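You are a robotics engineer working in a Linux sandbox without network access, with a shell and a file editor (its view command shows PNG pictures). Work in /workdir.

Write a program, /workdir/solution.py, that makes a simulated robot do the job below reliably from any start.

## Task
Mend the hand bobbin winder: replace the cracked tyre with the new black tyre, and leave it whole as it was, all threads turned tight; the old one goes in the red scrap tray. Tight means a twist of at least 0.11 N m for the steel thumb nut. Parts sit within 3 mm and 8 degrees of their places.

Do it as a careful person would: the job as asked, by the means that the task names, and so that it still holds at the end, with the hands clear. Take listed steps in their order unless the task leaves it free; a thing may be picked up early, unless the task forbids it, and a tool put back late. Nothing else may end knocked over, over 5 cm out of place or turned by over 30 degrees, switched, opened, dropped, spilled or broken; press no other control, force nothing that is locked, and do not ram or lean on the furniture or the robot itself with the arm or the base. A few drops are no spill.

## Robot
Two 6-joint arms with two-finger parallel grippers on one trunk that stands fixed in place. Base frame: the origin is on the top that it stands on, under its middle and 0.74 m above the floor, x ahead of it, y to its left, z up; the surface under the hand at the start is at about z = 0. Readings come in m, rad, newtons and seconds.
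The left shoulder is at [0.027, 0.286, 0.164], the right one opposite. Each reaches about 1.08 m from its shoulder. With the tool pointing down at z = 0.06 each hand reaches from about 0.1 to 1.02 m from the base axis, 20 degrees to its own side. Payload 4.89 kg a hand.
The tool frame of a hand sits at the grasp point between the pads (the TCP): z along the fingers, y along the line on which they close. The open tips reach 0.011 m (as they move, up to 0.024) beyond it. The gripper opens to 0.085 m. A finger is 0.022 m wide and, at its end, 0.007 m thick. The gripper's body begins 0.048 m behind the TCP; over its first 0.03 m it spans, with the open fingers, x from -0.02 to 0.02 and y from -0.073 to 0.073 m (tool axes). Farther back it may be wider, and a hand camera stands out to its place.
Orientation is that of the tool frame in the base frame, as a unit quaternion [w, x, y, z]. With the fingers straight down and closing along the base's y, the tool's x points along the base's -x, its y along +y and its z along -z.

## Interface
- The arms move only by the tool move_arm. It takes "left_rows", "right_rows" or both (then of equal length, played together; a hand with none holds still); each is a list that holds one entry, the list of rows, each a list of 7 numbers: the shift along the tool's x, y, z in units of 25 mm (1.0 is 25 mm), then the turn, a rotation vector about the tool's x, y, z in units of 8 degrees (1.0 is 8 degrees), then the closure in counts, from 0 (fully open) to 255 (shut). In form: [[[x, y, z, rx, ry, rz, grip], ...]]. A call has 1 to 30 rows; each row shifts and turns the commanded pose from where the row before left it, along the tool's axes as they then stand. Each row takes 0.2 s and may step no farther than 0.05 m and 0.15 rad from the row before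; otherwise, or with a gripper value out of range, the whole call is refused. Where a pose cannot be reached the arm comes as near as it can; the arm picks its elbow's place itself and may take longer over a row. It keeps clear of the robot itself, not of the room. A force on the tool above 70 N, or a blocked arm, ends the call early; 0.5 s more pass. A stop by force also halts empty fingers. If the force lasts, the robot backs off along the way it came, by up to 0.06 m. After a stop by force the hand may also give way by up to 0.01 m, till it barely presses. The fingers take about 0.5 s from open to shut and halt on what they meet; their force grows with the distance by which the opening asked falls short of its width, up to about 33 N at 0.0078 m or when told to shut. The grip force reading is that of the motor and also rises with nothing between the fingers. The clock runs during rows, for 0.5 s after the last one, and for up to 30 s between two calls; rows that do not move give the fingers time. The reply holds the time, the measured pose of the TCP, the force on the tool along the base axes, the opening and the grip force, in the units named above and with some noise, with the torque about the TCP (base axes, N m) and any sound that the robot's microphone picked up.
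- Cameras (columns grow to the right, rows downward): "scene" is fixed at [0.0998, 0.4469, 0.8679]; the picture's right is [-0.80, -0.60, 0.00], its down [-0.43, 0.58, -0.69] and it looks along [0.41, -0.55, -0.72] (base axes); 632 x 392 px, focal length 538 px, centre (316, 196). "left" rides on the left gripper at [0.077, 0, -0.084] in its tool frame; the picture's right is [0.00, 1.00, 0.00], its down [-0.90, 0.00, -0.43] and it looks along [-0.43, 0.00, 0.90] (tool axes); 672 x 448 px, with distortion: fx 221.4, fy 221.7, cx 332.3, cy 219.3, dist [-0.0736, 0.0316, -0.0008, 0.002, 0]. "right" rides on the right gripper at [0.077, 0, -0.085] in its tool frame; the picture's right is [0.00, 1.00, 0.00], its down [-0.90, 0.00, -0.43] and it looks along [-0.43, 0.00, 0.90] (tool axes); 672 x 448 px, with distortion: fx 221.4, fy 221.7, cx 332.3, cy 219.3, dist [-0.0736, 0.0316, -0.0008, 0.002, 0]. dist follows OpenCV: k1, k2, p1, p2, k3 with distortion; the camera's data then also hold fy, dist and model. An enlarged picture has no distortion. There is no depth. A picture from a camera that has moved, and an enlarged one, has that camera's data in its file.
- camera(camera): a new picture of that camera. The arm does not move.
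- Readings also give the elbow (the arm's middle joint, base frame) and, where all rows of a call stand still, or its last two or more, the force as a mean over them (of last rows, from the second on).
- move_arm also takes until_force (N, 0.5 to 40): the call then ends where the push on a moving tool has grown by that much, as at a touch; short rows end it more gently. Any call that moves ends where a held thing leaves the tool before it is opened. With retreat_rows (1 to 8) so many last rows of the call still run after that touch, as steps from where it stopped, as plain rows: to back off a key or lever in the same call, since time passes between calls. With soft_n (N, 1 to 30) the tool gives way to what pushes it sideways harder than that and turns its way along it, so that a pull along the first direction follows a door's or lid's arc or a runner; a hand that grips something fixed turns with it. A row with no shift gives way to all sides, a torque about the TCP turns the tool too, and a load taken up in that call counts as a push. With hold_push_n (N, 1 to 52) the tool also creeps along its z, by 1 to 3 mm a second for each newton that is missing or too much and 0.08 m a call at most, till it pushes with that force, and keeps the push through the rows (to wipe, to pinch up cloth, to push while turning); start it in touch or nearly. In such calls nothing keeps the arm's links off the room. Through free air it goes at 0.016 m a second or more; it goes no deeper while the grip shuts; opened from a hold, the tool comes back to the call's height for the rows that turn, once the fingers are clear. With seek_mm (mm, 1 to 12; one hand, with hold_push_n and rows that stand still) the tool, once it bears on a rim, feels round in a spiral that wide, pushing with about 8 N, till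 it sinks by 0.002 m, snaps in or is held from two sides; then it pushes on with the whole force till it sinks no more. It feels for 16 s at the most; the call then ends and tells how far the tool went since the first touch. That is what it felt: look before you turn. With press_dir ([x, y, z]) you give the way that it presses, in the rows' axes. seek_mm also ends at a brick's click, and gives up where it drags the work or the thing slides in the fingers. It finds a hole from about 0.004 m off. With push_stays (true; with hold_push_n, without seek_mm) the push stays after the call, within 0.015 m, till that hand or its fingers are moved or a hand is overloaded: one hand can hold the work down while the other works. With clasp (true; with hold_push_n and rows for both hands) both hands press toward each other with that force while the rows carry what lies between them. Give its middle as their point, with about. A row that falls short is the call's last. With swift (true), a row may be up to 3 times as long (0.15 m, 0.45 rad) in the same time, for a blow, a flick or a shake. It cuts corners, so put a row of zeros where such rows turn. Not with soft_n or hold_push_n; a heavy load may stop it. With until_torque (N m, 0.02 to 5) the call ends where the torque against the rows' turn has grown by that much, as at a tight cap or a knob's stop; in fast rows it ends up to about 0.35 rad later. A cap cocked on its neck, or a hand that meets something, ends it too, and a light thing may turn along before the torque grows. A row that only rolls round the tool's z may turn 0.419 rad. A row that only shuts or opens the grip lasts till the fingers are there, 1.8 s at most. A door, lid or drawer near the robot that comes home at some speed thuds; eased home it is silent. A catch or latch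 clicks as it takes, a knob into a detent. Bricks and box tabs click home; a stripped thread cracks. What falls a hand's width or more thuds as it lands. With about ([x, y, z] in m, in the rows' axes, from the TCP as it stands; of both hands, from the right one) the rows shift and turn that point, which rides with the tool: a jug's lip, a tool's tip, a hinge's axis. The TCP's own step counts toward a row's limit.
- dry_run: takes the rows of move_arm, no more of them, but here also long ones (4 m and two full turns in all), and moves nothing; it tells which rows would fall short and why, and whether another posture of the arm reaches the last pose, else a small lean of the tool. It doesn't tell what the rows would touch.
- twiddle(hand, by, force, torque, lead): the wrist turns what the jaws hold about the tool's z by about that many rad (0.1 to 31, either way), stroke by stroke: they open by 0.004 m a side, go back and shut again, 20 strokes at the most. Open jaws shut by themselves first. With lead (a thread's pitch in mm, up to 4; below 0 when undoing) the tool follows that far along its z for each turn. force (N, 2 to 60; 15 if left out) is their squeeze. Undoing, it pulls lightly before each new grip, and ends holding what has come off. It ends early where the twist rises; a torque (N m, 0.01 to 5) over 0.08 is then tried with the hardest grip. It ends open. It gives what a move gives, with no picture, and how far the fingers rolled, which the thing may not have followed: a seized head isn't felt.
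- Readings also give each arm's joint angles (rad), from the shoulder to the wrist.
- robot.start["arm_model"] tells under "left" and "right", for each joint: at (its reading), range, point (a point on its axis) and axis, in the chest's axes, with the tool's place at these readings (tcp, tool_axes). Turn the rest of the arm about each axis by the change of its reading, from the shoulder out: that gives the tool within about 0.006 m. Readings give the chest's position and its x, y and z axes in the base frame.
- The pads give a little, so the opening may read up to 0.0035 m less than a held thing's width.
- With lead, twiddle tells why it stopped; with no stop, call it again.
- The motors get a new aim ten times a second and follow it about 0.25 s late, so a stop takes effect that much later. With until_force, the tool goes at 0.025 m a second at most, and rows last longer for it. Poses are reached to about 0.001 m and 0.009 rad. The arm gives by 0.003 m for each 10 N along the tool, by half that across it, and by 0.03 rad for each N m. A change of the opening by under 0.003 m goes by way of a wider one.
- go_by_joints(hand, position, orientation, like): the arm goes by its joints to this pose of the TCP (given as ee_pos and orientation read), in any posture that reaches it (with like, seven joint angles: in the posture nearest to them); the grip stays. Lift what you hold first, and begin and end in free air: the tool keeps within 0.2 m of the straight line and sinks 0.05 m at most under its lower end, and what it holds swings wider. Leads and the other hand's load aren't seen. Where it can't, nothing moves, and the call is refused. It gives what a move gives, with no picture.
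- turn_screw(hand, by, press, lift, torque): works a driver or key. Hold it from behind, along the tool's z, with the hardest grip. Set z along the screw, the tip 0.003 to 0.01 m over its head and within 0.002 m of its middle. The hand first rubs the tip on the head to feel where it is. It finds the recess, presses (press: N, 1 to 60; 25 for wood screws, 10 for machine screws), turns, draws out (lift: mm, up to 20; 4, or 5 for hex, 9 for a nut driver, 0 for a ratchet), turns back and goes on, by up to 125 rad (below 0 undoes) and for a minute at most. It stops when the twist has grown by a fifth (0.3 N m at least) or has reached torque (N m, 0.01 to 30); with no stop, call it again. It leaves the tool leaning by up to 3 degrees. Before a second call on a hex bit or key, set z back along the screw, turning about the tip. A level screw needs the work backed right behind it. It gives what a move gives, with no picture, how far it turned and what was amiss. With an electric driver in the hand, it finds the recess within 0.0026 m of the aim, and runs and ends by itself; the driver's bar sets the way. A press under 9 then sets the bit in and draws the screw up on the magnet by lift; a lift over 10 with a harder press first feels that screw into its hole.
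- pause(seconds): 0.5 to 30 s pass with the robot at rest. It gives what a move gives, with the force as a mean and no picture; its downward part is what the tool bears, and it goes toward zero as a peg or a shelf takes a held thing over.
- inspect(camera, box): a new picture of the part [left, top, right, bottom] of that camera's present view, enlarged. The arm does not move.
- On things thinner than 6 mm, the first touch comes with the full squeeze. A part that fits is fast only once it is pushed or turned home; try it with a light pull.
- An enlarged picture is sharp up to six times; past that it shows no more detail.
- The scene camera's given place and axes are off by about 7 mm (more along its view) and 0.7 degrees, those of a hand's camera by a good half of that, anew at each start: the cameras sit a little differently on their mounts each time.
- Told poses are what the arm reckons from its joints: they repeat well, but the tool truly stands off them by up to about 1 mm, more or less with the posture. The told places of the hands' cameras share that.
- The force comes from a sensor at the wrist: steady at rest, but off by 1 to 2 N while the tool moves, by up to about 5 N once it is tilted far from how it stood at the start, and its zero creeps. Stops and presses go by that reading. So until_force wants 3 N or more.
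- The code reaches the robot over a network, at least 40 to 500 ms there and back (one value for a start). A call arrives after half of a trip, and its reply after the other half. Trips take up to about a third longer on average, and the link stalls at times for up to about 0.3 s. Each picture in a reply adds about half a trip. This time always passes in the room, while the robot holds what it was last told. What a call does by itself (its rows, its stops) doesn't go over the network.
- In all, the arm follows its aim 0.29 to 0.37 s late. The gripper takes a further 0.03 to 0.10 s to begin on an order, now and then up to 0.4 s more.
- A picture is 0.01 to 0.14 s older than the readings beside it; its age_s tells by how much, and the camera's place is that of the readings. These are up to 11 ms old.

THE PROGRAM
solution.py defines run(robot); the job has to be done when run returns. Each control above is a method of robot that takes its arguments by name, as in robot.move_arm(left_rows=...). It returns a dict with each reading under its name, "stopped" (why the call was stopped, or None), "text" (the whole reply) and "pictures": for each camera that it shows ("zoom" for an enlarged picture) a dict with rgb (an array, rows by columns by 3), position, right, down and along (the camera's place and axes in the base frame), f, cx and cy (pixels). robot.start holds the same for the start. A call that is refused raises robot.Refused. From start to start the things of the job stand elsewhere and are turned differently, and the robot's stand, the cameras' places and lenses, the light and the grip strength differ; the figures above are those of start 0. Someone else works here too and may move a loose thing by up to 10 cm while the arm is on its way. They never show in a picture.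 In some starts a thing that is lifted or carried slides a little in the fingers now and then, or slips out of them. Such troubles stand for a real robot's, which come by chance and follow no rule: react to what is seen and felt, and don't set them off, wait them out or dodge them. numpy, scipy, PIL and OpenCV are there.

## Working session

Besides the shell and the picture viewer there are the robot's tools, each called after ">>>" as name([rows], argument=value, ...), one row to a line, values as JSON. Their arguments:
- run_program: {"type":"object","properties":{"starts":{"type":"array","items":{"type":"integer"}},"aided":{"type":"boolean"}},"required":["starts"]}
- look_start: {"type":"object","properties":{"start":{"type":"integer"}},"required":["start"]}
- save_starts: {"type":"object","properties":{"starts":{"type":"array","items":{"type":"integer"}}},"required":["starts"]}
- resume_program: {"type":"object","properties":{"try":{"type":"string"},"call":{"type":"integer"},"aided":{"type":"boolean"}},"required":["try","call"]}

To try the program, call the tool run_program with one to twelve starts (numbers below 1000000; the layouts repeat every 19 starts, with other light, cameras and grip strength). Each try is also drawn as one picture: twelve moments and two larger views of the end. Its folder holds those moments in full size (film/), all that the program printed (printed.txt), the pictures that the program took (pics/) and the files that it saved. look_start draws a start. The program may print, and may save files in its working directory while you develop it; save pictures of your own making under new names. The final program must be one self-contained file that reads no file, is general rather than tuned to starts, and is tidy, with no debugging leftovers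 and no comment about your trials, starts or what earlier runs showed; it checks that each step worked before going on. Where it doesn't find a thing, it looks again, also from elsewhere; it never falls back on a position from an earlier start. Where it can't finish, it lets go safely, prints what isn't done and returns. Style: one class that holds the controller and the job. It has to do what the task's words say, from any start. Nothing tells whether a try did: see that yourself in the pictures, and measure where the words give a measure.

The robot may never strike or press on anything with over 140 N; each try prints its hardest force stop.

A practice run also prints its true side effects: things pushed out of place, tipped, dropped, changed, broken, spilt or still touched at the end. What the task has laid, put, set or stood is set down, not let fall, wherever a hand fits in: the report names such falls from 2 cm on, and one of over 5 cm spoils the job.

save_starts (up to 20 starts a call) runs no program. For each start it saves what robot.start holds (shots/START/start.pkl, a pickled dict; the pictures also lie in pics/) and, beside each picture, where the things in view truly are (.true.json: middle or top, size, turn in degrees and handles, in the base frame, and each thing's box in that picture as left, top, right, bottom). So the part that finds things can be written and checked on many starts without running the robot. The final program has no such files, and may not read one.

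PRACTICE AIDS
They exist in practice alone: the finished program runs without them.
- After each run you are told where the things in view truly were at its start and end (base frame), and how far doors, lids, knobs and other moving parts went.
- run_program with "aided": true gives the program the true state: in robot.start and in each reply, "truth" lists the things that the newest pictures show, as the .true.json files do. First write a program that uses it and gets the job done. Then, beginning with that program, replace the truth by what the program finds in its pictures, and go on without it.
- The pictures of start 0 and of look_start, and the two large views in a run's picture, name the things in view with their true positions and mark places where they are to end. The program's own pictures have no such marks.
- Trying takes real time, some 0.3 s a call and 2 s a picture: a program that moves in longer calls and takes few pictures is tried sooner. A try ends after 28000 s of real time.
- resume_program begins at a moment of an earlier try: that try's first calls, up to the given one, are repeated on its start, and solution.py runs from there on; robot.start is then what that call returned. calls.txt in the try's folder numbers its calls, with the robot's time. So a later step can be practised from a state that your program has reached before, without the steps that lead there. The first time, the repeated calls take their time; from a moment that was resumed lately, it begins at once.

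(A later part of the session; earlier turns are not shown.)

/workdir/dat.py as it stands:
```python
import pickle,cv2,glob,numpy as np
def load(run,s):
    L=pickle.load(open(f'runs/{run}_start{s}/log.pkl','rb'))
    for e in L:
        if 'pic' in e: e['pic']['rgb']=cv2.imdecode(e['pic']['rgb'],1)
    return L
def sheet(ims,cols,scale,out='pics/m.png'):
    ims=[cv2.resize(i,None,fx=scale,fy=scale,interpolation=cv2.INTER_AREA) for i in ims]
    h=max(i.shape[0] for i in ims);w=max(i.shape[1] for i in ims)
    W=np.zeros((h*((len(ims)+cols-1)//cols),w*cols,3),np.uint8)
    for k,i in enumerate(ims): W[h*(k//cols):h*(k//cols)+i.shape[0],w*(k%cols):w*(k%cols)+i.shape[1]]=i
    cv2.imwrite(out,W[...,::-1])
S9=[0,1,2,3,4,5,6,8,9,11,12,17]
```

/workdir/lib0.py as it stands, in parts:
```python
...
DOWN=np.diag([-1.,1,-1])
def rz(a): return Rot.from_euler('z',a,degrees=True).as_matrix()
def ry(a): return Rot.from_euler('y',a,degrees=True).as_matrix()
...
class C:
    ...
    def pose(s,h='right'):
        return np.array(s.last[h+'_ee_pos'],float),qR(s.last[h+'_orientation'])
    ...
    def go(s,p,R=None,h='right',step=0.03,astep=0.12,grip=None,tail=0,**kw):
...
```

View /workdir/pics/m1.png

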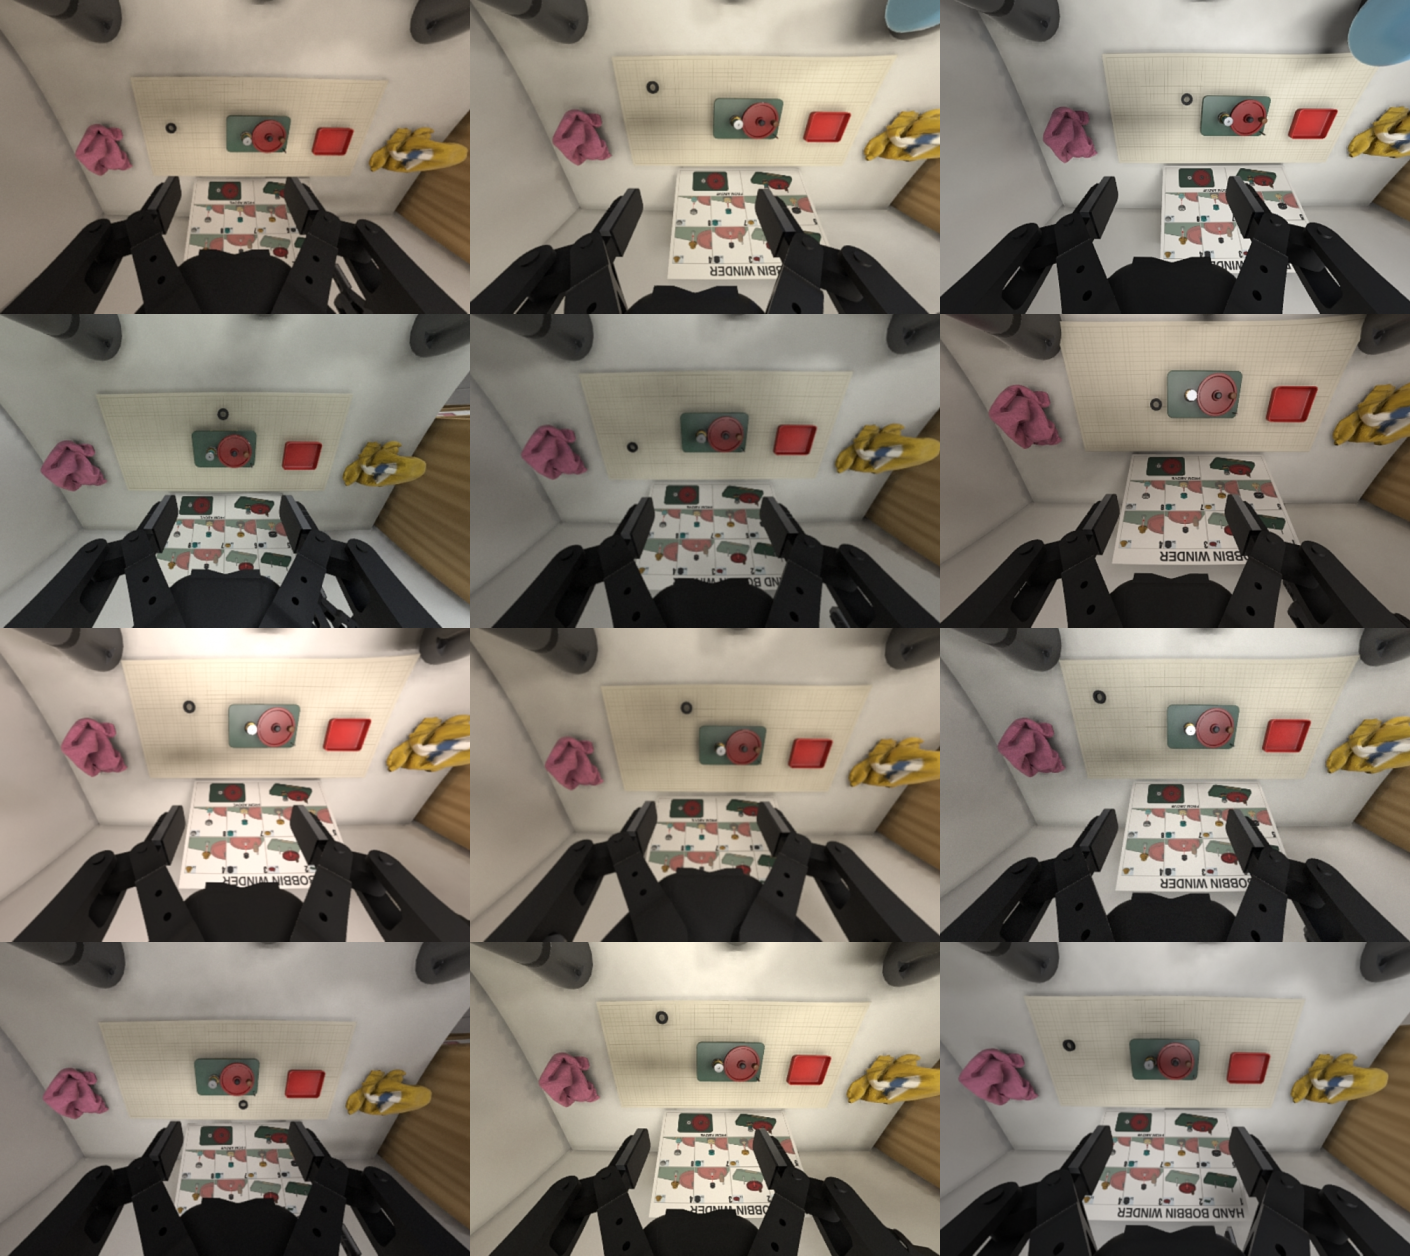

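View /workdir/pics/m.png

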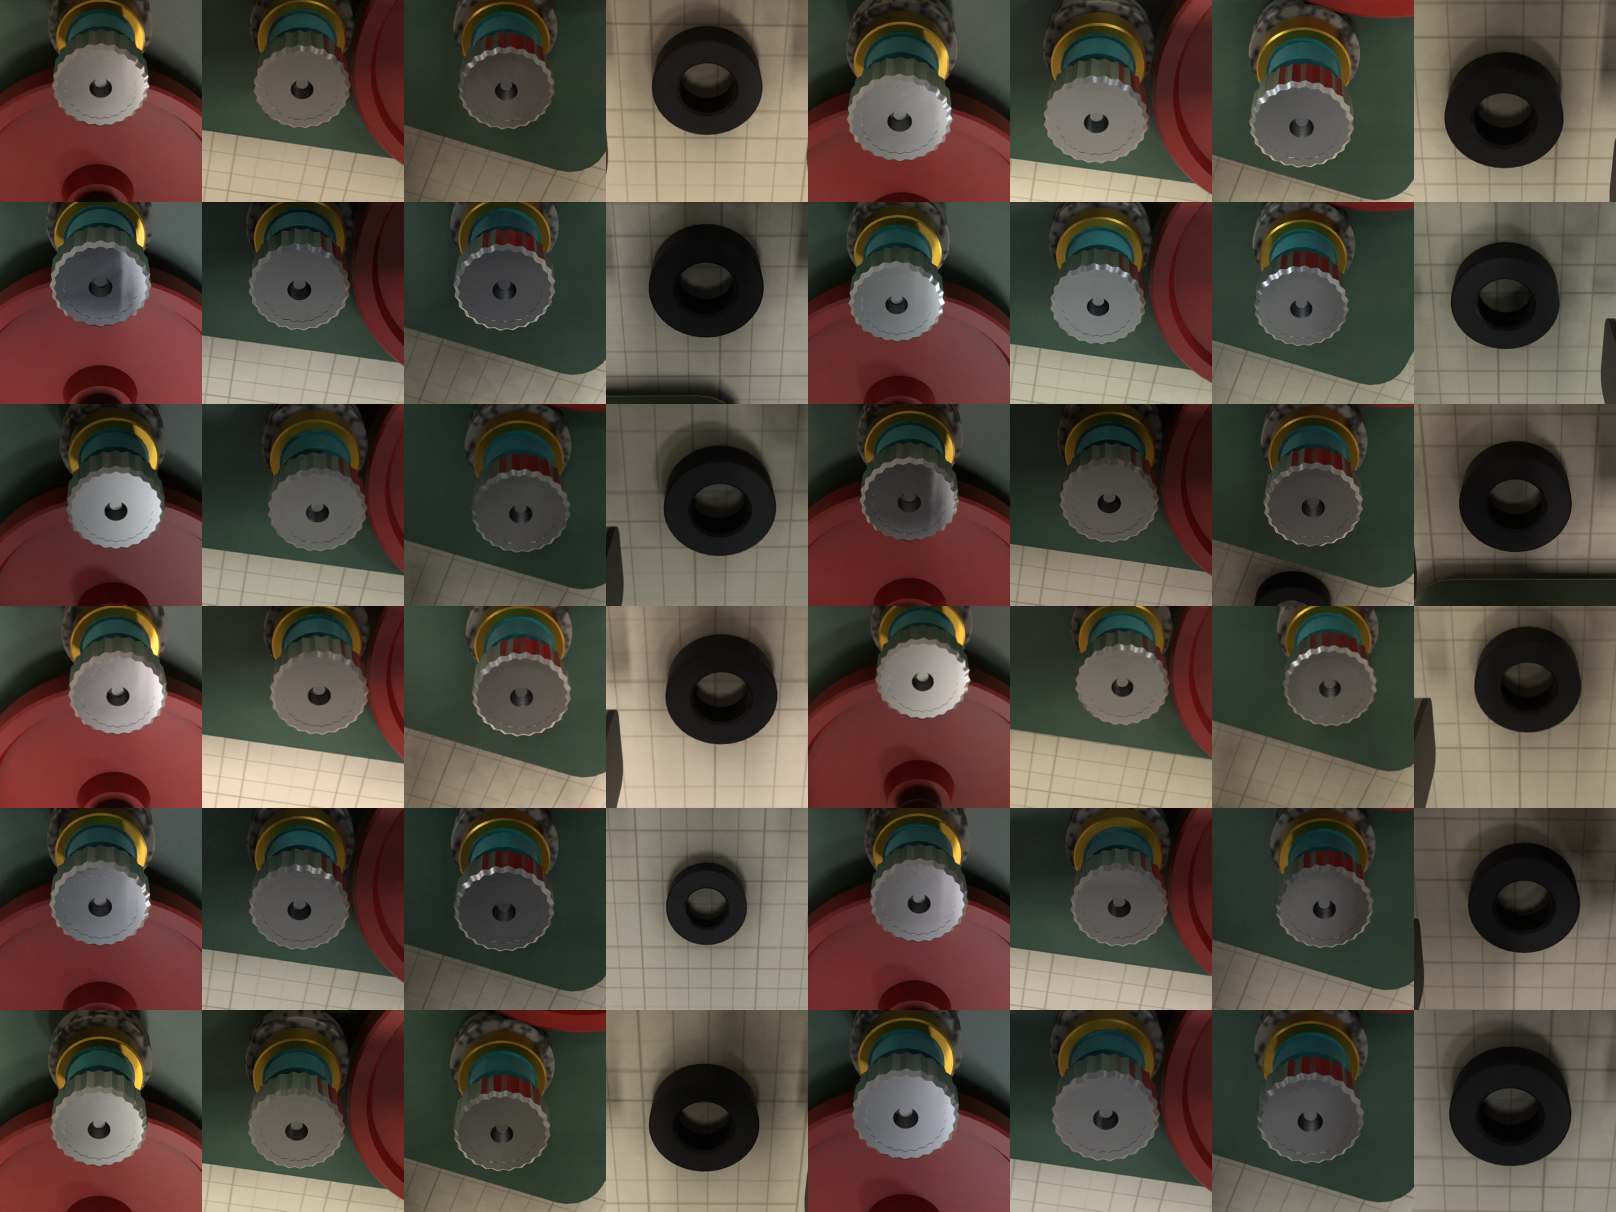

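```bash
cd /workdir; python3 -c "
from dat import *
for s in S9:
    L=load('009',s); print(s,L[-2]['last'][0],L[-1]['last'], [t['centre'] for t in L[-1]['truth'] if t['name']=='black tyre'])
print(L[3]['pic'].keys())
"; tail -4 runs/009_start9/calls.txt; python3 -c "
from PIL import Image
import glob
f=sorted(glob.glob('/workdir/runs/009_start9/film/*'))[-1]; print(f); Image.open(f).save('/workdir/pics/m.png')"
```

```text
0 [0.355, -0.264, 0.1287] ([0.3561, -0.2646, 0.0594], [-0.001, 0.708, -0.706, 0.002]) [[0.356, -0.264, 0.014]]
1 [0.2367, -0.2094, 0.1315] ([0.2386, -0.2107, 0.0598], [-0.002, -0.707, 0.708, -0.001]) [[0.238, -0.21, 0.014]]
2 [0.2775, -0.0383, 0.1303] ([0.2765, -0.0378, 0.0603], [0.002, 0.707, -0.707, 0.001]) [[0.277, -0.038, 0.014]]
3 [0.2694, -0.102, 0.1297] ([0.2705, -0.1021, 0.0608], [0.001, 0.708, -0.706, 0.0]) [[0.27, -0.102, 0.014]]
4 [0.3664, -0.2998, 0.1298] ([0.3646, -0.2997, 0.0601], [0.003, 0.708, -0.706, -0.001]) [[0.365, -0.3, 0.014]]
5 [0.2457, -0.1261, 0.1303] ([0.245, -0.126, 0.0605], [-0.001, -0.707, 0.707, 0.002]) [[0.246, -0.126, 0.014]]
6 [0.2212, -0.2007, 0.1296] ([0.221, -0.2005, 0.0603], [0.0, -0.707, 0.707, 0.0]) [[0.221, -0.2, 0.014]]
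8 [0.2197, -0.1287, 0.1302] ([0.2194, -0.1293, 0.0599], [0.002, -0.705, 0.71, 0.0]) [[0.22, -0.129, 0.014]]
9 [0.1956, -0.2711, 0.1303] ([0.1959, -0.2713, 0.1291], [0.0, 0.708, -0.707, -0.001]) [[0.195, -0.272, 0.014]]
11 [0.4692, -0.0466, 0.1302] ([0.4703, -0.047, 0.0598], [0.001, 0.709, -0.705, 0.001]) [[0.47, -0.047, 0.014]]
12 [0.2037, -0.1871, 0.1288] ([0.2039, -0.1866, 0.0607], [0.002, -0.707, 0.707, 0.002]) [[0.204, -0.187, 0.014]]
17 [0.2829, -0.3707, 0.1287] ([0.2833, -0.3709, 0.0602], [-0.002, 0.708, -0.706, 0.001]) [[0.283, -0.371, 0.014]]
dict_keys(['position', 'right', 'down', 'along', 'f', 'cx', 'cy', 'age_s', 'rgb'])
25 52.5 s move_arm
26 53.0 s inspect
27 54.5 s move_arm
28 55.0 s inspect
/workdir/runs/009_start9/film/11_55s.png
```

View /workdir/pics/m.png

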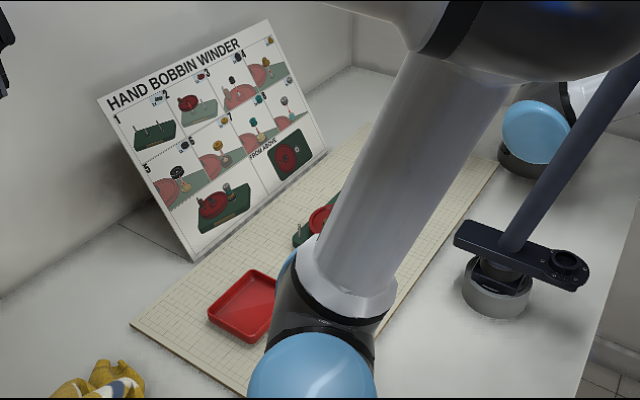

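```bash
cd /workdir; cat > exp9.py <<'E'
def rows_to(p0,R0,p,R):
    rv=Rot.from_matrix(R0.T@R).as_rotvec()
    return [float(v) for v in [*(R0.T@(np.array(p)-p0)/0.025),*(rv/np.radians(8)),0]]
def run(robot):
    c=C(robot); f=open('out.txt','w')
    p,R=c.pose(); c.go([*p[:2],0.38],DOWN); c.go([0.30,-0.15,0.38],DOWN); c.go([0.30,-0.15,0.15],rz(90)@DOWN,tail=1)
    p0,R0=c.pose()
    def dry(p,R,h='right'):
        p0,R0=c.pose(h)
        up=np.array([*p[:2],0.15])
        r=robot.dry_run(**{h+'_rows':[[rows_to(p0,R0,up,R),rows_to(up,R,p,R)]]})
        return r
    r=dry([0.195,-0.272,0.034],rz(90)@DOWN); print({k:v for k,v in r.items() if k!='truth'},file=f)
    r=dry([0.3,-0.272,0.034],rz(90)@DOWN); print({k:v for k,v in r.items() if k!='truth'},file=f)
    for yaw in (0,45,135,180,-45,-80):
        r=dry([0.195,-0.272,0.034],rz(yaw)@DOWN); print(yaw,r['text'],file=f)
    for p in ([0.21,-0.26],[0.22,-0.25],[0.23,-0.24],[0.28,-0.42],[0.30,-0.42],[0.10,-0.15],[0.10,-0.1],[0.10,0.0],[0.12,0.1],[0.15,0.25],[0.24,0.34],[0.45,0.34],[0.34,0.44]):
        r=dry([*p,0.034],rz(90)@DOWN); print(p,r['text'],file=f)
    for p in ([0.195,-0.272],[0.15,-0.3],[0.12,-0.25],[0.2,-0.38]):
        r=dry([*p,0.034],DOWN,'left'); print('left',p,r['text'],file=f)
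    for lean in (10,20,30):
        a=np.degrees(np.arctan2(0.148,0.135))
        r=dry([0.195,-0.272,0.034],rz(a)@ry(lean)@DOWN); print('lean',lean,r['text'],file=f)
    f.close()
E
cat lib0.py exp9.py > solution.py
```

```text
(no output)
```

>>> run_program(starts=[9])

```text
start 9: the program ran to its end; ended at 22 s after 31 calls; force stops 0; side effects: none; picture: runs/010_start9/film.png
truly, at the start (base frame, m): drive wheel middle [0.273, 0.03, 0.054], turned -90.0 degrees; black tyre middle [0.195, -0.272, 0.014], turned 45.0 degrees; brass flange middle [0.273, -0.036, 0.05], turned -90.0 degrees; teal bobbin middle [0.273, -0.036, 0.059], turned -90.0 degrees; axle cap middle [0.273, 0.03, 0.058], turned -90.0 degrees; steel thumb nut middle [0.273, -0.036, 0.073], turned -90.0 degrees; cracked tyre middle [0.273, -0.037, 0.04], turned -90.0 degrees; scrap top [0.293, 0.24, 0.013], turned -90.0 degrees; hand winder leaflet middle [0.541, 0.0, 0.133], turned -90.0 degrees; hand winder base middle [0.273, 0.0, 0.043], turned -90.0 degrees; cream project board middle [0.273, 0.0, 0.005], turned -90.0 degrees; pink baby t-shirt middle [0.327, -0.497, 0.033], its own corners (two of the hem, then the upper outer ends) [[0.361, -0.473, 0.007], [0.377, -0.539, 0.002], [0.363, -0.559, 0.001], [0.259, -0.442, 0.001]], the middle of its top edge [0.347, -0.535, 0.041], 21% lying open; red scrap tray middle [0.293, 0.24, 0.02], turned -90.0 degrees
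truly, at the end (base frame, m): drive wheel middle [0.273, 0.03, 0.054], turned -90.0 degrees; black tyre middle [0.195, -0.272, 0.014], turned 45.0 degrees; brass flange middle [0.273, -0.036, 0.05], turned -90.0 degrees; teal bobbin middle [0.273, -0.036, 0.059], turned -90.0 degrees; axle cap middle [0.273, 0.03, 0.058], turned -90.0 degrees; steel thumb nut middle [0.273, -0.036, 0.073], turned -90.0 degrees; cracked tyre middle [0.273, -0.037, 0.04], turned -90.0 degrees; scrap top [0.293, 0.24, 0.013], turned -90.0 degrees; hand winder base middle [0.273, 0.0, 0.043], turned -90.0 degrees; cream project board middle [0.273, 0.0, 0.005], turned -90.0 degrees; hand winder leaflet middle [0.541, 0.0, 0.133], turned -90.0 degrees; pink baby t-shirt middle [0.327, -0.497, 0.033], its own corners (two of the hem, then the upper outer ends) [[0.361, -0.473, 0.007], [0.377, -0.539, 0.002], [0.363, -0.559, 0.001], [0.259, -0.442, 0.001]], the middle of its top edge [0.347, -0.535, 0.041], 21% lying open; red scrap tray middle [0.293, 0.24, 0.02], turned -90.0 degrees
```

```bash
cd /workdir; cut -c1-600 runs/010_start9/out.txt
```

```text
{'stopped': None, 'text': "right hand would fall short: row 1, 2 (row 1: the arm would meet the robot's body; short by 0.009 m and 0.0 rad; no clear posture reaches the last pose from here; it does with the tool turned by [-0.192, -0.192, 0.0] rad about the base axes)", 'right hand would fall short': "row 1, 2 (row 1: the arm would meet the robot's body; short by 0.009 m and 0.0 rad; no clear posture reaches the last pose from here; it does with the tool turned by [-0.192, -0.192, 0.0] rad about the base axes)", 'pictures': {}}
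{'stopped': None, 'text': 'every row is in reach', 'every row is in reach': '', 'pictures': {}}
0 right hand would fall short: row 2 (row 2: the arm would meet the robot's body; short by 0.106 m and 0.0 rad; no clear posture reaches the last pose from here; it does with the tool turned by [-0.262, 0.0, 0.0] rad about the base axes)
45 right hand would fall short: row 2 (row 2: the arm would meet the robot's body; short by 0.05 m and 0.0 rad; no clear posture reaches the last pose from here; it does with the tool turned by [-0.192, -0.192, 0.0] rad about the base axes)
135 right hand would fall short: row 2 (row 2: the arm would meet the robot's body; short by 0.037 m and 0.0 rad; no clear posture reaches the last pose from here; it does with the tool turned by [-0.192, -0.192, 0.0] rad about the base axes)
180 right hand would fall short: row 2 (row 2: the arm would meet the robot's body; short by 0.037 m and 0.0 rad; no clear posture reaches the last pose from here; it does with the tool turned by [-0.192, -0.192, 0.0] rad about the base axes)
-45 right hand would fall short: row 2 (row 2: the arm would meet the robot's body; short by 0.037 m and 0.0 rad; no clear posture reaches the last pose from here; it does with the tool turned by [-0.192, 0.192, 0.0] rad about the base axes)
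-80 right hand would fall short: row 1, 2 (row 1: the arm would meet the robot's body; short by 0.008 m and 0.157 rad; no clear posture reaches the last pose from here; it does with the tool turned by [-0.052, 0.262, 0.0] rad about the base axes)
[0.21, -0.26] right hand would fall short: row 2 (row 2: the arm would meet the robot's body; short by 0.025 m and 0.0 rad; no clear posture reaches the last pose from here; it does with the tool turned by [0.0, -0.262, 0.0] rad about the base axes)
[0.22, -0.25] right hand would fall short: row 2 (row 2: the arm would meet the robot's body; short by 0.012 m and 0.0 rad; no clear posture reaches the last pose from here; it does with the tool turned by [0.0, -0.262, 0.0] rad about the base axes)
[0.23, -0.24] every row is in reach
[0.28, -0.42] right hand would fall short: row 2 (row 2: the arm would meet the robot's body; short by 0.024 m and 0.0 rad; no clear posture reaches the last pose from here; it does with the tool turned by [-0.192, -0.192, 0.0] rad about the base axes)
[0.3, -0.42] right hand would fall short: row 2 (row 2: the arm would meet the robot's body; short by 0.005 m and 0.0 rad; no clear posture reaches the last pose from here; it does with the tool turned by [0.0, -0.262, 0.0] rad about the base axes)
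[0.1, -0.15] every row is in reach
[0.1, -0.1] every row is in reach
[0.1, 0.0] right hand would fall short: row 2 (row 2: the arm would meet the robot's body; short by 0.028 m and 0.0 rad; no clear posture reaches the last pose from here)
[0.12, 0.1] every row is in reach
[0.15, 0.25] right hand would fall short: row 1, 2 (row 1: the arm would meet the other arm; short by 0.04 m and 0.0 rad; no clear posture reaches the last pose from here; it does with the tool turned by [-0.367, 0.367, 0.0] rad about the base axes)
[0.24, 0.34] every row is in reach
[0.45, 0.34] right hand would fall short: row 1, 2 (row 1: the arm would meet the other arm; short by 0.106 m and 0.0 rad; another posture of the arm reaches the last pose)
[0.34, 0.44] right hand would fall short: row 1 (row 1: joint 3 at its end (1 is at the shoulder); short by 0.009 m and 0.0 rad; another posture of the arm reaches the last pose)
left [0.195, -0.272] left hand would fall short: row 1, 2 (row 1: the arm would meet the other arm; short by 0.271 m and 0.0 rad; no clear posture reaches the last pose from here; it does with the tool turned by [-0.367, -0.367, 0.0] rad about the base axes)
left [0.15, -0.3] left hand would fall short: row 1, 2 (row 1: the arm would meet the other arm; short by 0.328 m and 0.0 rad; no clear posture reaches the last pose from here)
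left [0.12, -0.25] left hand would fall short: row 1, 2 (row 1: the arm would meet the other arm; short by 0.308 m and 0.0 rad; no clear posture reaches the last pose from here; it does with the tool turned by [-0.524, 0.0, 0.0] rad about the base axes)
left [0.2, -0.38] left hand would fall short: row 1, 2 (row 1: the arm would meet the other arm; short by 0.347 m and 0.0 rad; no clear posture reaches the last pose from here)
lean 10 every row is in reach
lean 20 every row is in reach
lean 30 every row is in reach
```

```bash
cd /workdir; cat > vis.py <<'E'
import numpy as np, cv2
from scipy.optimize import minimize, least_squares
from scipy.spatial.transform import Rotation
MM=0.001
UP=np.array([0,0,1.0])
def unit(v): return v/np.linalg.norm(v)
class View:
    def __init__(s,pic,mount=np.zeros(6)):
        s.pic=pic; s.rgb=np.ascontiguousarray(pic['rgb']); s._e={}
        s.K=np.array([[pic['f'],0,pic['cx']],[0,pic.get('fy',pic['f']),pic['cy']],[0,0,1.]])
        s.dist=np.array(pic['dist'],float) if pic.get('dist') is not None else np.zeros(5)
        s.set_mount(mount)
    def set_mount(s,mount):
        A=np.array([s.pic['right'],s.pic['down'],s.pic['along']],float).T
        s.eye=np.array(s.pic['position'],float)+A@mount[:3]
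        s.axes=A@Rotation.from_rotvec(mount[3:]).as_matrix()
    def project(s,P):
        d=(np.asarray(P,float)-s.eye)@s.axes
        z=np.maximum(d[...,2],1e-3); x,y=d[...,0]/z,d[...,1]/z
        if s.dist.any():
            k1,k2,p1,p2,k3=s.dist; r2=x*x+y*y; g=1+r2*(k1+r2*(k2+r2*k3))
            x,y=x*g+2*p1*x*y+p2*(r2+2*x*x),y*g+p1*(r2+2*y*y)+2*p2*x*y
        return np.stack([s.K[0,0]*x+s.K[0,2],s.K[1,1]*y+s.K[1,2]],-1)
    def on_plane(s,uv,z):
        x,y=cv2.undistortPoints(np.array([[uv]],float),s.K,s.dist)[0,0]
        d=s.axes@[x,y,1]; return s.eye+d*(z-s.eye[2])/d[2]
    def px(s,P): return s.K[0,0]/((P-s.eye)@s.axes[:,2])
    def edges(s,sigma):
        sigma=round(max(sigma,0.8),1)
        if sigma not in s._e:
            im=cv2.GaussianBlur(np.log(s.rgb.astype(np.float32)+12),(0,0),sigma)
            gx=cv2.Sobel(im,-1,1,0,scale=sigma/8); gy=cv2.Sobel(im,-1,0,1,scale=sigma/8)
            T=np.dstack([(gx*gx).mean(2),(gx*gy).mean(2),(gy*gy).mean(2)])
            k=2*int(2*sigma)+1
            peak=cv2.GaussianBlur(cv2.dilate(np.sqrt(T[...,0]+T[...,2]),cv2.getStructuringElement(cv2.MORPH_ELLIPSE,(k,k))),(0,0),sigma)
            s._e[sigma]=T/((peak+0.03)**2)[...,None]
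        return s._e[sigma]
def sample(img,uv):
    uv=np.asarray(uv,np.float32); sh=uv.shape[:-1]
    m=uv.reshape(-1,sh[-1],2)
    return cv2.remap(img,m,None,cv2.INTER_LINEAR,borderMode=cv2.BORDER_CONSTANT).reshape(*sh,-1)
def outline(edges,top,axis,eye):
    """edges: (radius mm, depth mm, from deg, to deg, weight); 0 deg faces the camera"""
    a=eye-top; a=unit(a-axis*(a@axis)); b=np.cross(axis,a)
    P,T,W=[],[],[]
    for r,d,lo,hi,w in edges:
        n=max(6,int((hi-lo)/7.5))
        t=np.radians(lo+(np.arange(n)+.5)*(hi-lo)/n)[:,None]
        P.append(r*MM*(np.cos(t)*a+np.sin(t)*b)-d*MM*axis); T.append(np.cos(t)*b-np.sin(t)*a); W.append(np.full(n,w/n))
    W=np.concatenate(W)
    return np.vstack(P),np.vstack(T),W/W.sum()
def support(view,edges,tops,axis,blur,each=False):
    tops=np.atleast_2d(tops); mid=tops.mean(0)
    P,T,W=outline(edges,mid,axis,view.eye)
    t=view.project(mid+P+T*1e-4)-view.project(mid+P); t/=np.linalg.norm(t,axis=1)[:,None]
    E=sample(view.edges(blur),view.project(tops[:,None]+P))
    across=E[...,0]*t[:,1]**2-2*E[...,1]*t[:,0]*t[:,1]+E[...,2]*t[:,0]**2
    along=E[...,0]+E[...,2]-across
    v=np.sqrt(np.maximum(across,0))-np.sqrt(np.maximum(along,0))
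    return v if each else v@W
def fit_flat(view,edges,guess,reach,axis=UP):
    top=np.array(guess,float); ppm=view.px(top)*MM
    sc=0
    for reach,step,blur in ((reach,0.5*MM,0.45),(0.8*MM,0.1*MM,0.2),(0.12*MM,0.03*MM,0.2)):
        g=np.arange(-round(reach/step),round(reach/step)+1)*step
        tops=top+np.stack([*np.meshgrid(g,g),np.zeros((len(g),len(g)))],-1).reshape(-1,3)
        v=support(view,edges,tops,axis,blur*ppm); top,sc=tops[v.argmax()],v.max()
    return top,sc
def draw(view,edges,top,axis=UP,im=None,col=(0,255,0)):
    im=view.rgb.copy() if im is None else im
    P,_,_=outline(edges,top,axis,view.eye)
    for u,v in view.project(top+P): cv2.circle(im,(int(round(u*16)),int(round(v*16))),12,col,-1,cv2.LINE_AA,4)
    return im
def calibrate(views,pix,z,guess):
    def res(q):
        out=[]
        for v,p in zip(views,pix):
            v.set_mount(q[:6]); P=np.array([q[6],q[7],z]); out+=list((v.project(P)-p)/v.px(P)/(0.1*MM))
        return np.r_[out,q[:3]/(4*MM),q[3:6]/0.007]
    r=least_squares(res,np.r_[np.zeros(6),guess[:2]],x_scale=1e-3)
    res(r.x)
    return r.x[:6],np.array([*r.x[6:],z]),r.fun[:2*len(views)]*0.1
E
cat > t1.py <<'E'
from vis import *; from dat import *
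NUT=[(2.65,0,0,360,1.5),(11.1,0,0,360,1),(11.6,0.6,90,270,0.5)]
ims=[];M={}
for s in S9:
    L=load('009',s); E=[e for e in L if e['tag']=='nut']
    z=[e for e in L if e['tag']=='touch'][0]['pos'][2]-0.0238
    nut=np.array([t['centre'] for t in E[0]['truth'] if t['name']=='steel thumb nut'][0]); nut[2]=z
    V=[View(e['pic']) for e in E]; pix=[];sc=[]
    for v in V:
        top,c=fit_flat(v,NUT,nut,0.012); pix.append(v.project(top)); sc.append(c)
    for it in range(2):
        mount,P,r=calibrate(V,pix,z,nut)
        pix=[];sc=[]
        for v in V:
            top,c=fit_flat(v,NUT,P,0.002); pix.append(v.project(top)); sc.append(c)
            if it==1 and s in (0,2,5,8): ims.append(draw(v,NUT,top)[40:400,156:516])
    M[s]=mount
    print(s,np.round(mount[:3]*1e3,1),np.round(np.degrees(mount[3:]),2),np.round(P,4),'res',np.round(np.abs(r).max(),2),np.round(sc,2))
pickle.dump(M,open('mounts.pkl','wb'))
sheet(ims,6,0.75)
E
time python3 t1.py
```

```text
0 [-0.6  2.6 -3. ] [0.06 0.26 0.19] [ 0.3729 -0.0359  0.0802] res 0.17 [0.52 0.4  0.38 0.36 0.41 0.39]
1 [ 1.8 17.5 70. ] [ 8.48 -0.43 -0.28] [0.3211 0.014  0.0804] res 2.3 [0.13 0.07 0.06 0.09 0.07 0.07]
2 [-0.2  2.4 -0.2] [-0.35  0.43  0.33] [0.3224 0.0641 0.0802] res 0.34 [0.53 0.33 0.33 0.28 0.32 0.34]
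3 [ 3.4 -0.5 -5.5] [0.33 0.04 0.  ] [ 0.3733 -0.1373  0.0804] res 0.21 [0.48 0.36 0.42 0.33 0.37 0.39]
4 [-3.9 -1.5 -1.1] [0.22 0.16 0.14] [ 0.3229 -0.086   0.0804] res 0.17 [0.59 0.5  0.39 0.33 0.5  0.4 ]
5 [ 0.2  0.1 -2.7] [0.15 0.09 0.04] [ 0.223  -0.0357  0.0803] res 0.1 [0.52 0.36 0.35 0.31 0.36 0.36]
6 [-3.9  2.4  1. ] [-0.08  0.01  0.06] [ 0.2721 -0.0362  0.0803] res 0.24 [0.58 0.44 0.44 0.38 0.46 0.39]
8 [ -2.8   6.  -10. ] [ 0.47 -0.32 -0.09] [ 0.3244 -0.0373  0.08  ] res 0.23 [0.54 0.42 0.45 0.37 0.42 0.42]
9 [0.6 0.2 2.7] [-0.03 -0.01 -0.04] [ 0.274  -0.0372  0.0801] res 0.11 [0.53 0.4  0.4  0.35 0.39 0.39]
11 [-2.2  1.3 -3.1] [ 0.45 -0.02  0.02] [ 0.3729 -0.1372  0.0803] res 0.19 [0.55 0.43 0.37 0.35 0.42 0.36]
12 [ 0.8 -4.8 -4.1] [0.33 0.07 0.01] [ 0.3226 -0.0373  0.0801] res 0.15 [0.51 0.42 0.39 0.33 0.43 0.37]
17 [-2.1 19.6 56.6] [7.83 1.3  0.85] [ 0.3222 -0.1352  0.0803] res 2.04 [0.1  0.11 0.1  0.11 0.1  0.11]
real	0m9.358s
user	0m9.316s
sys	0m0.273s
```

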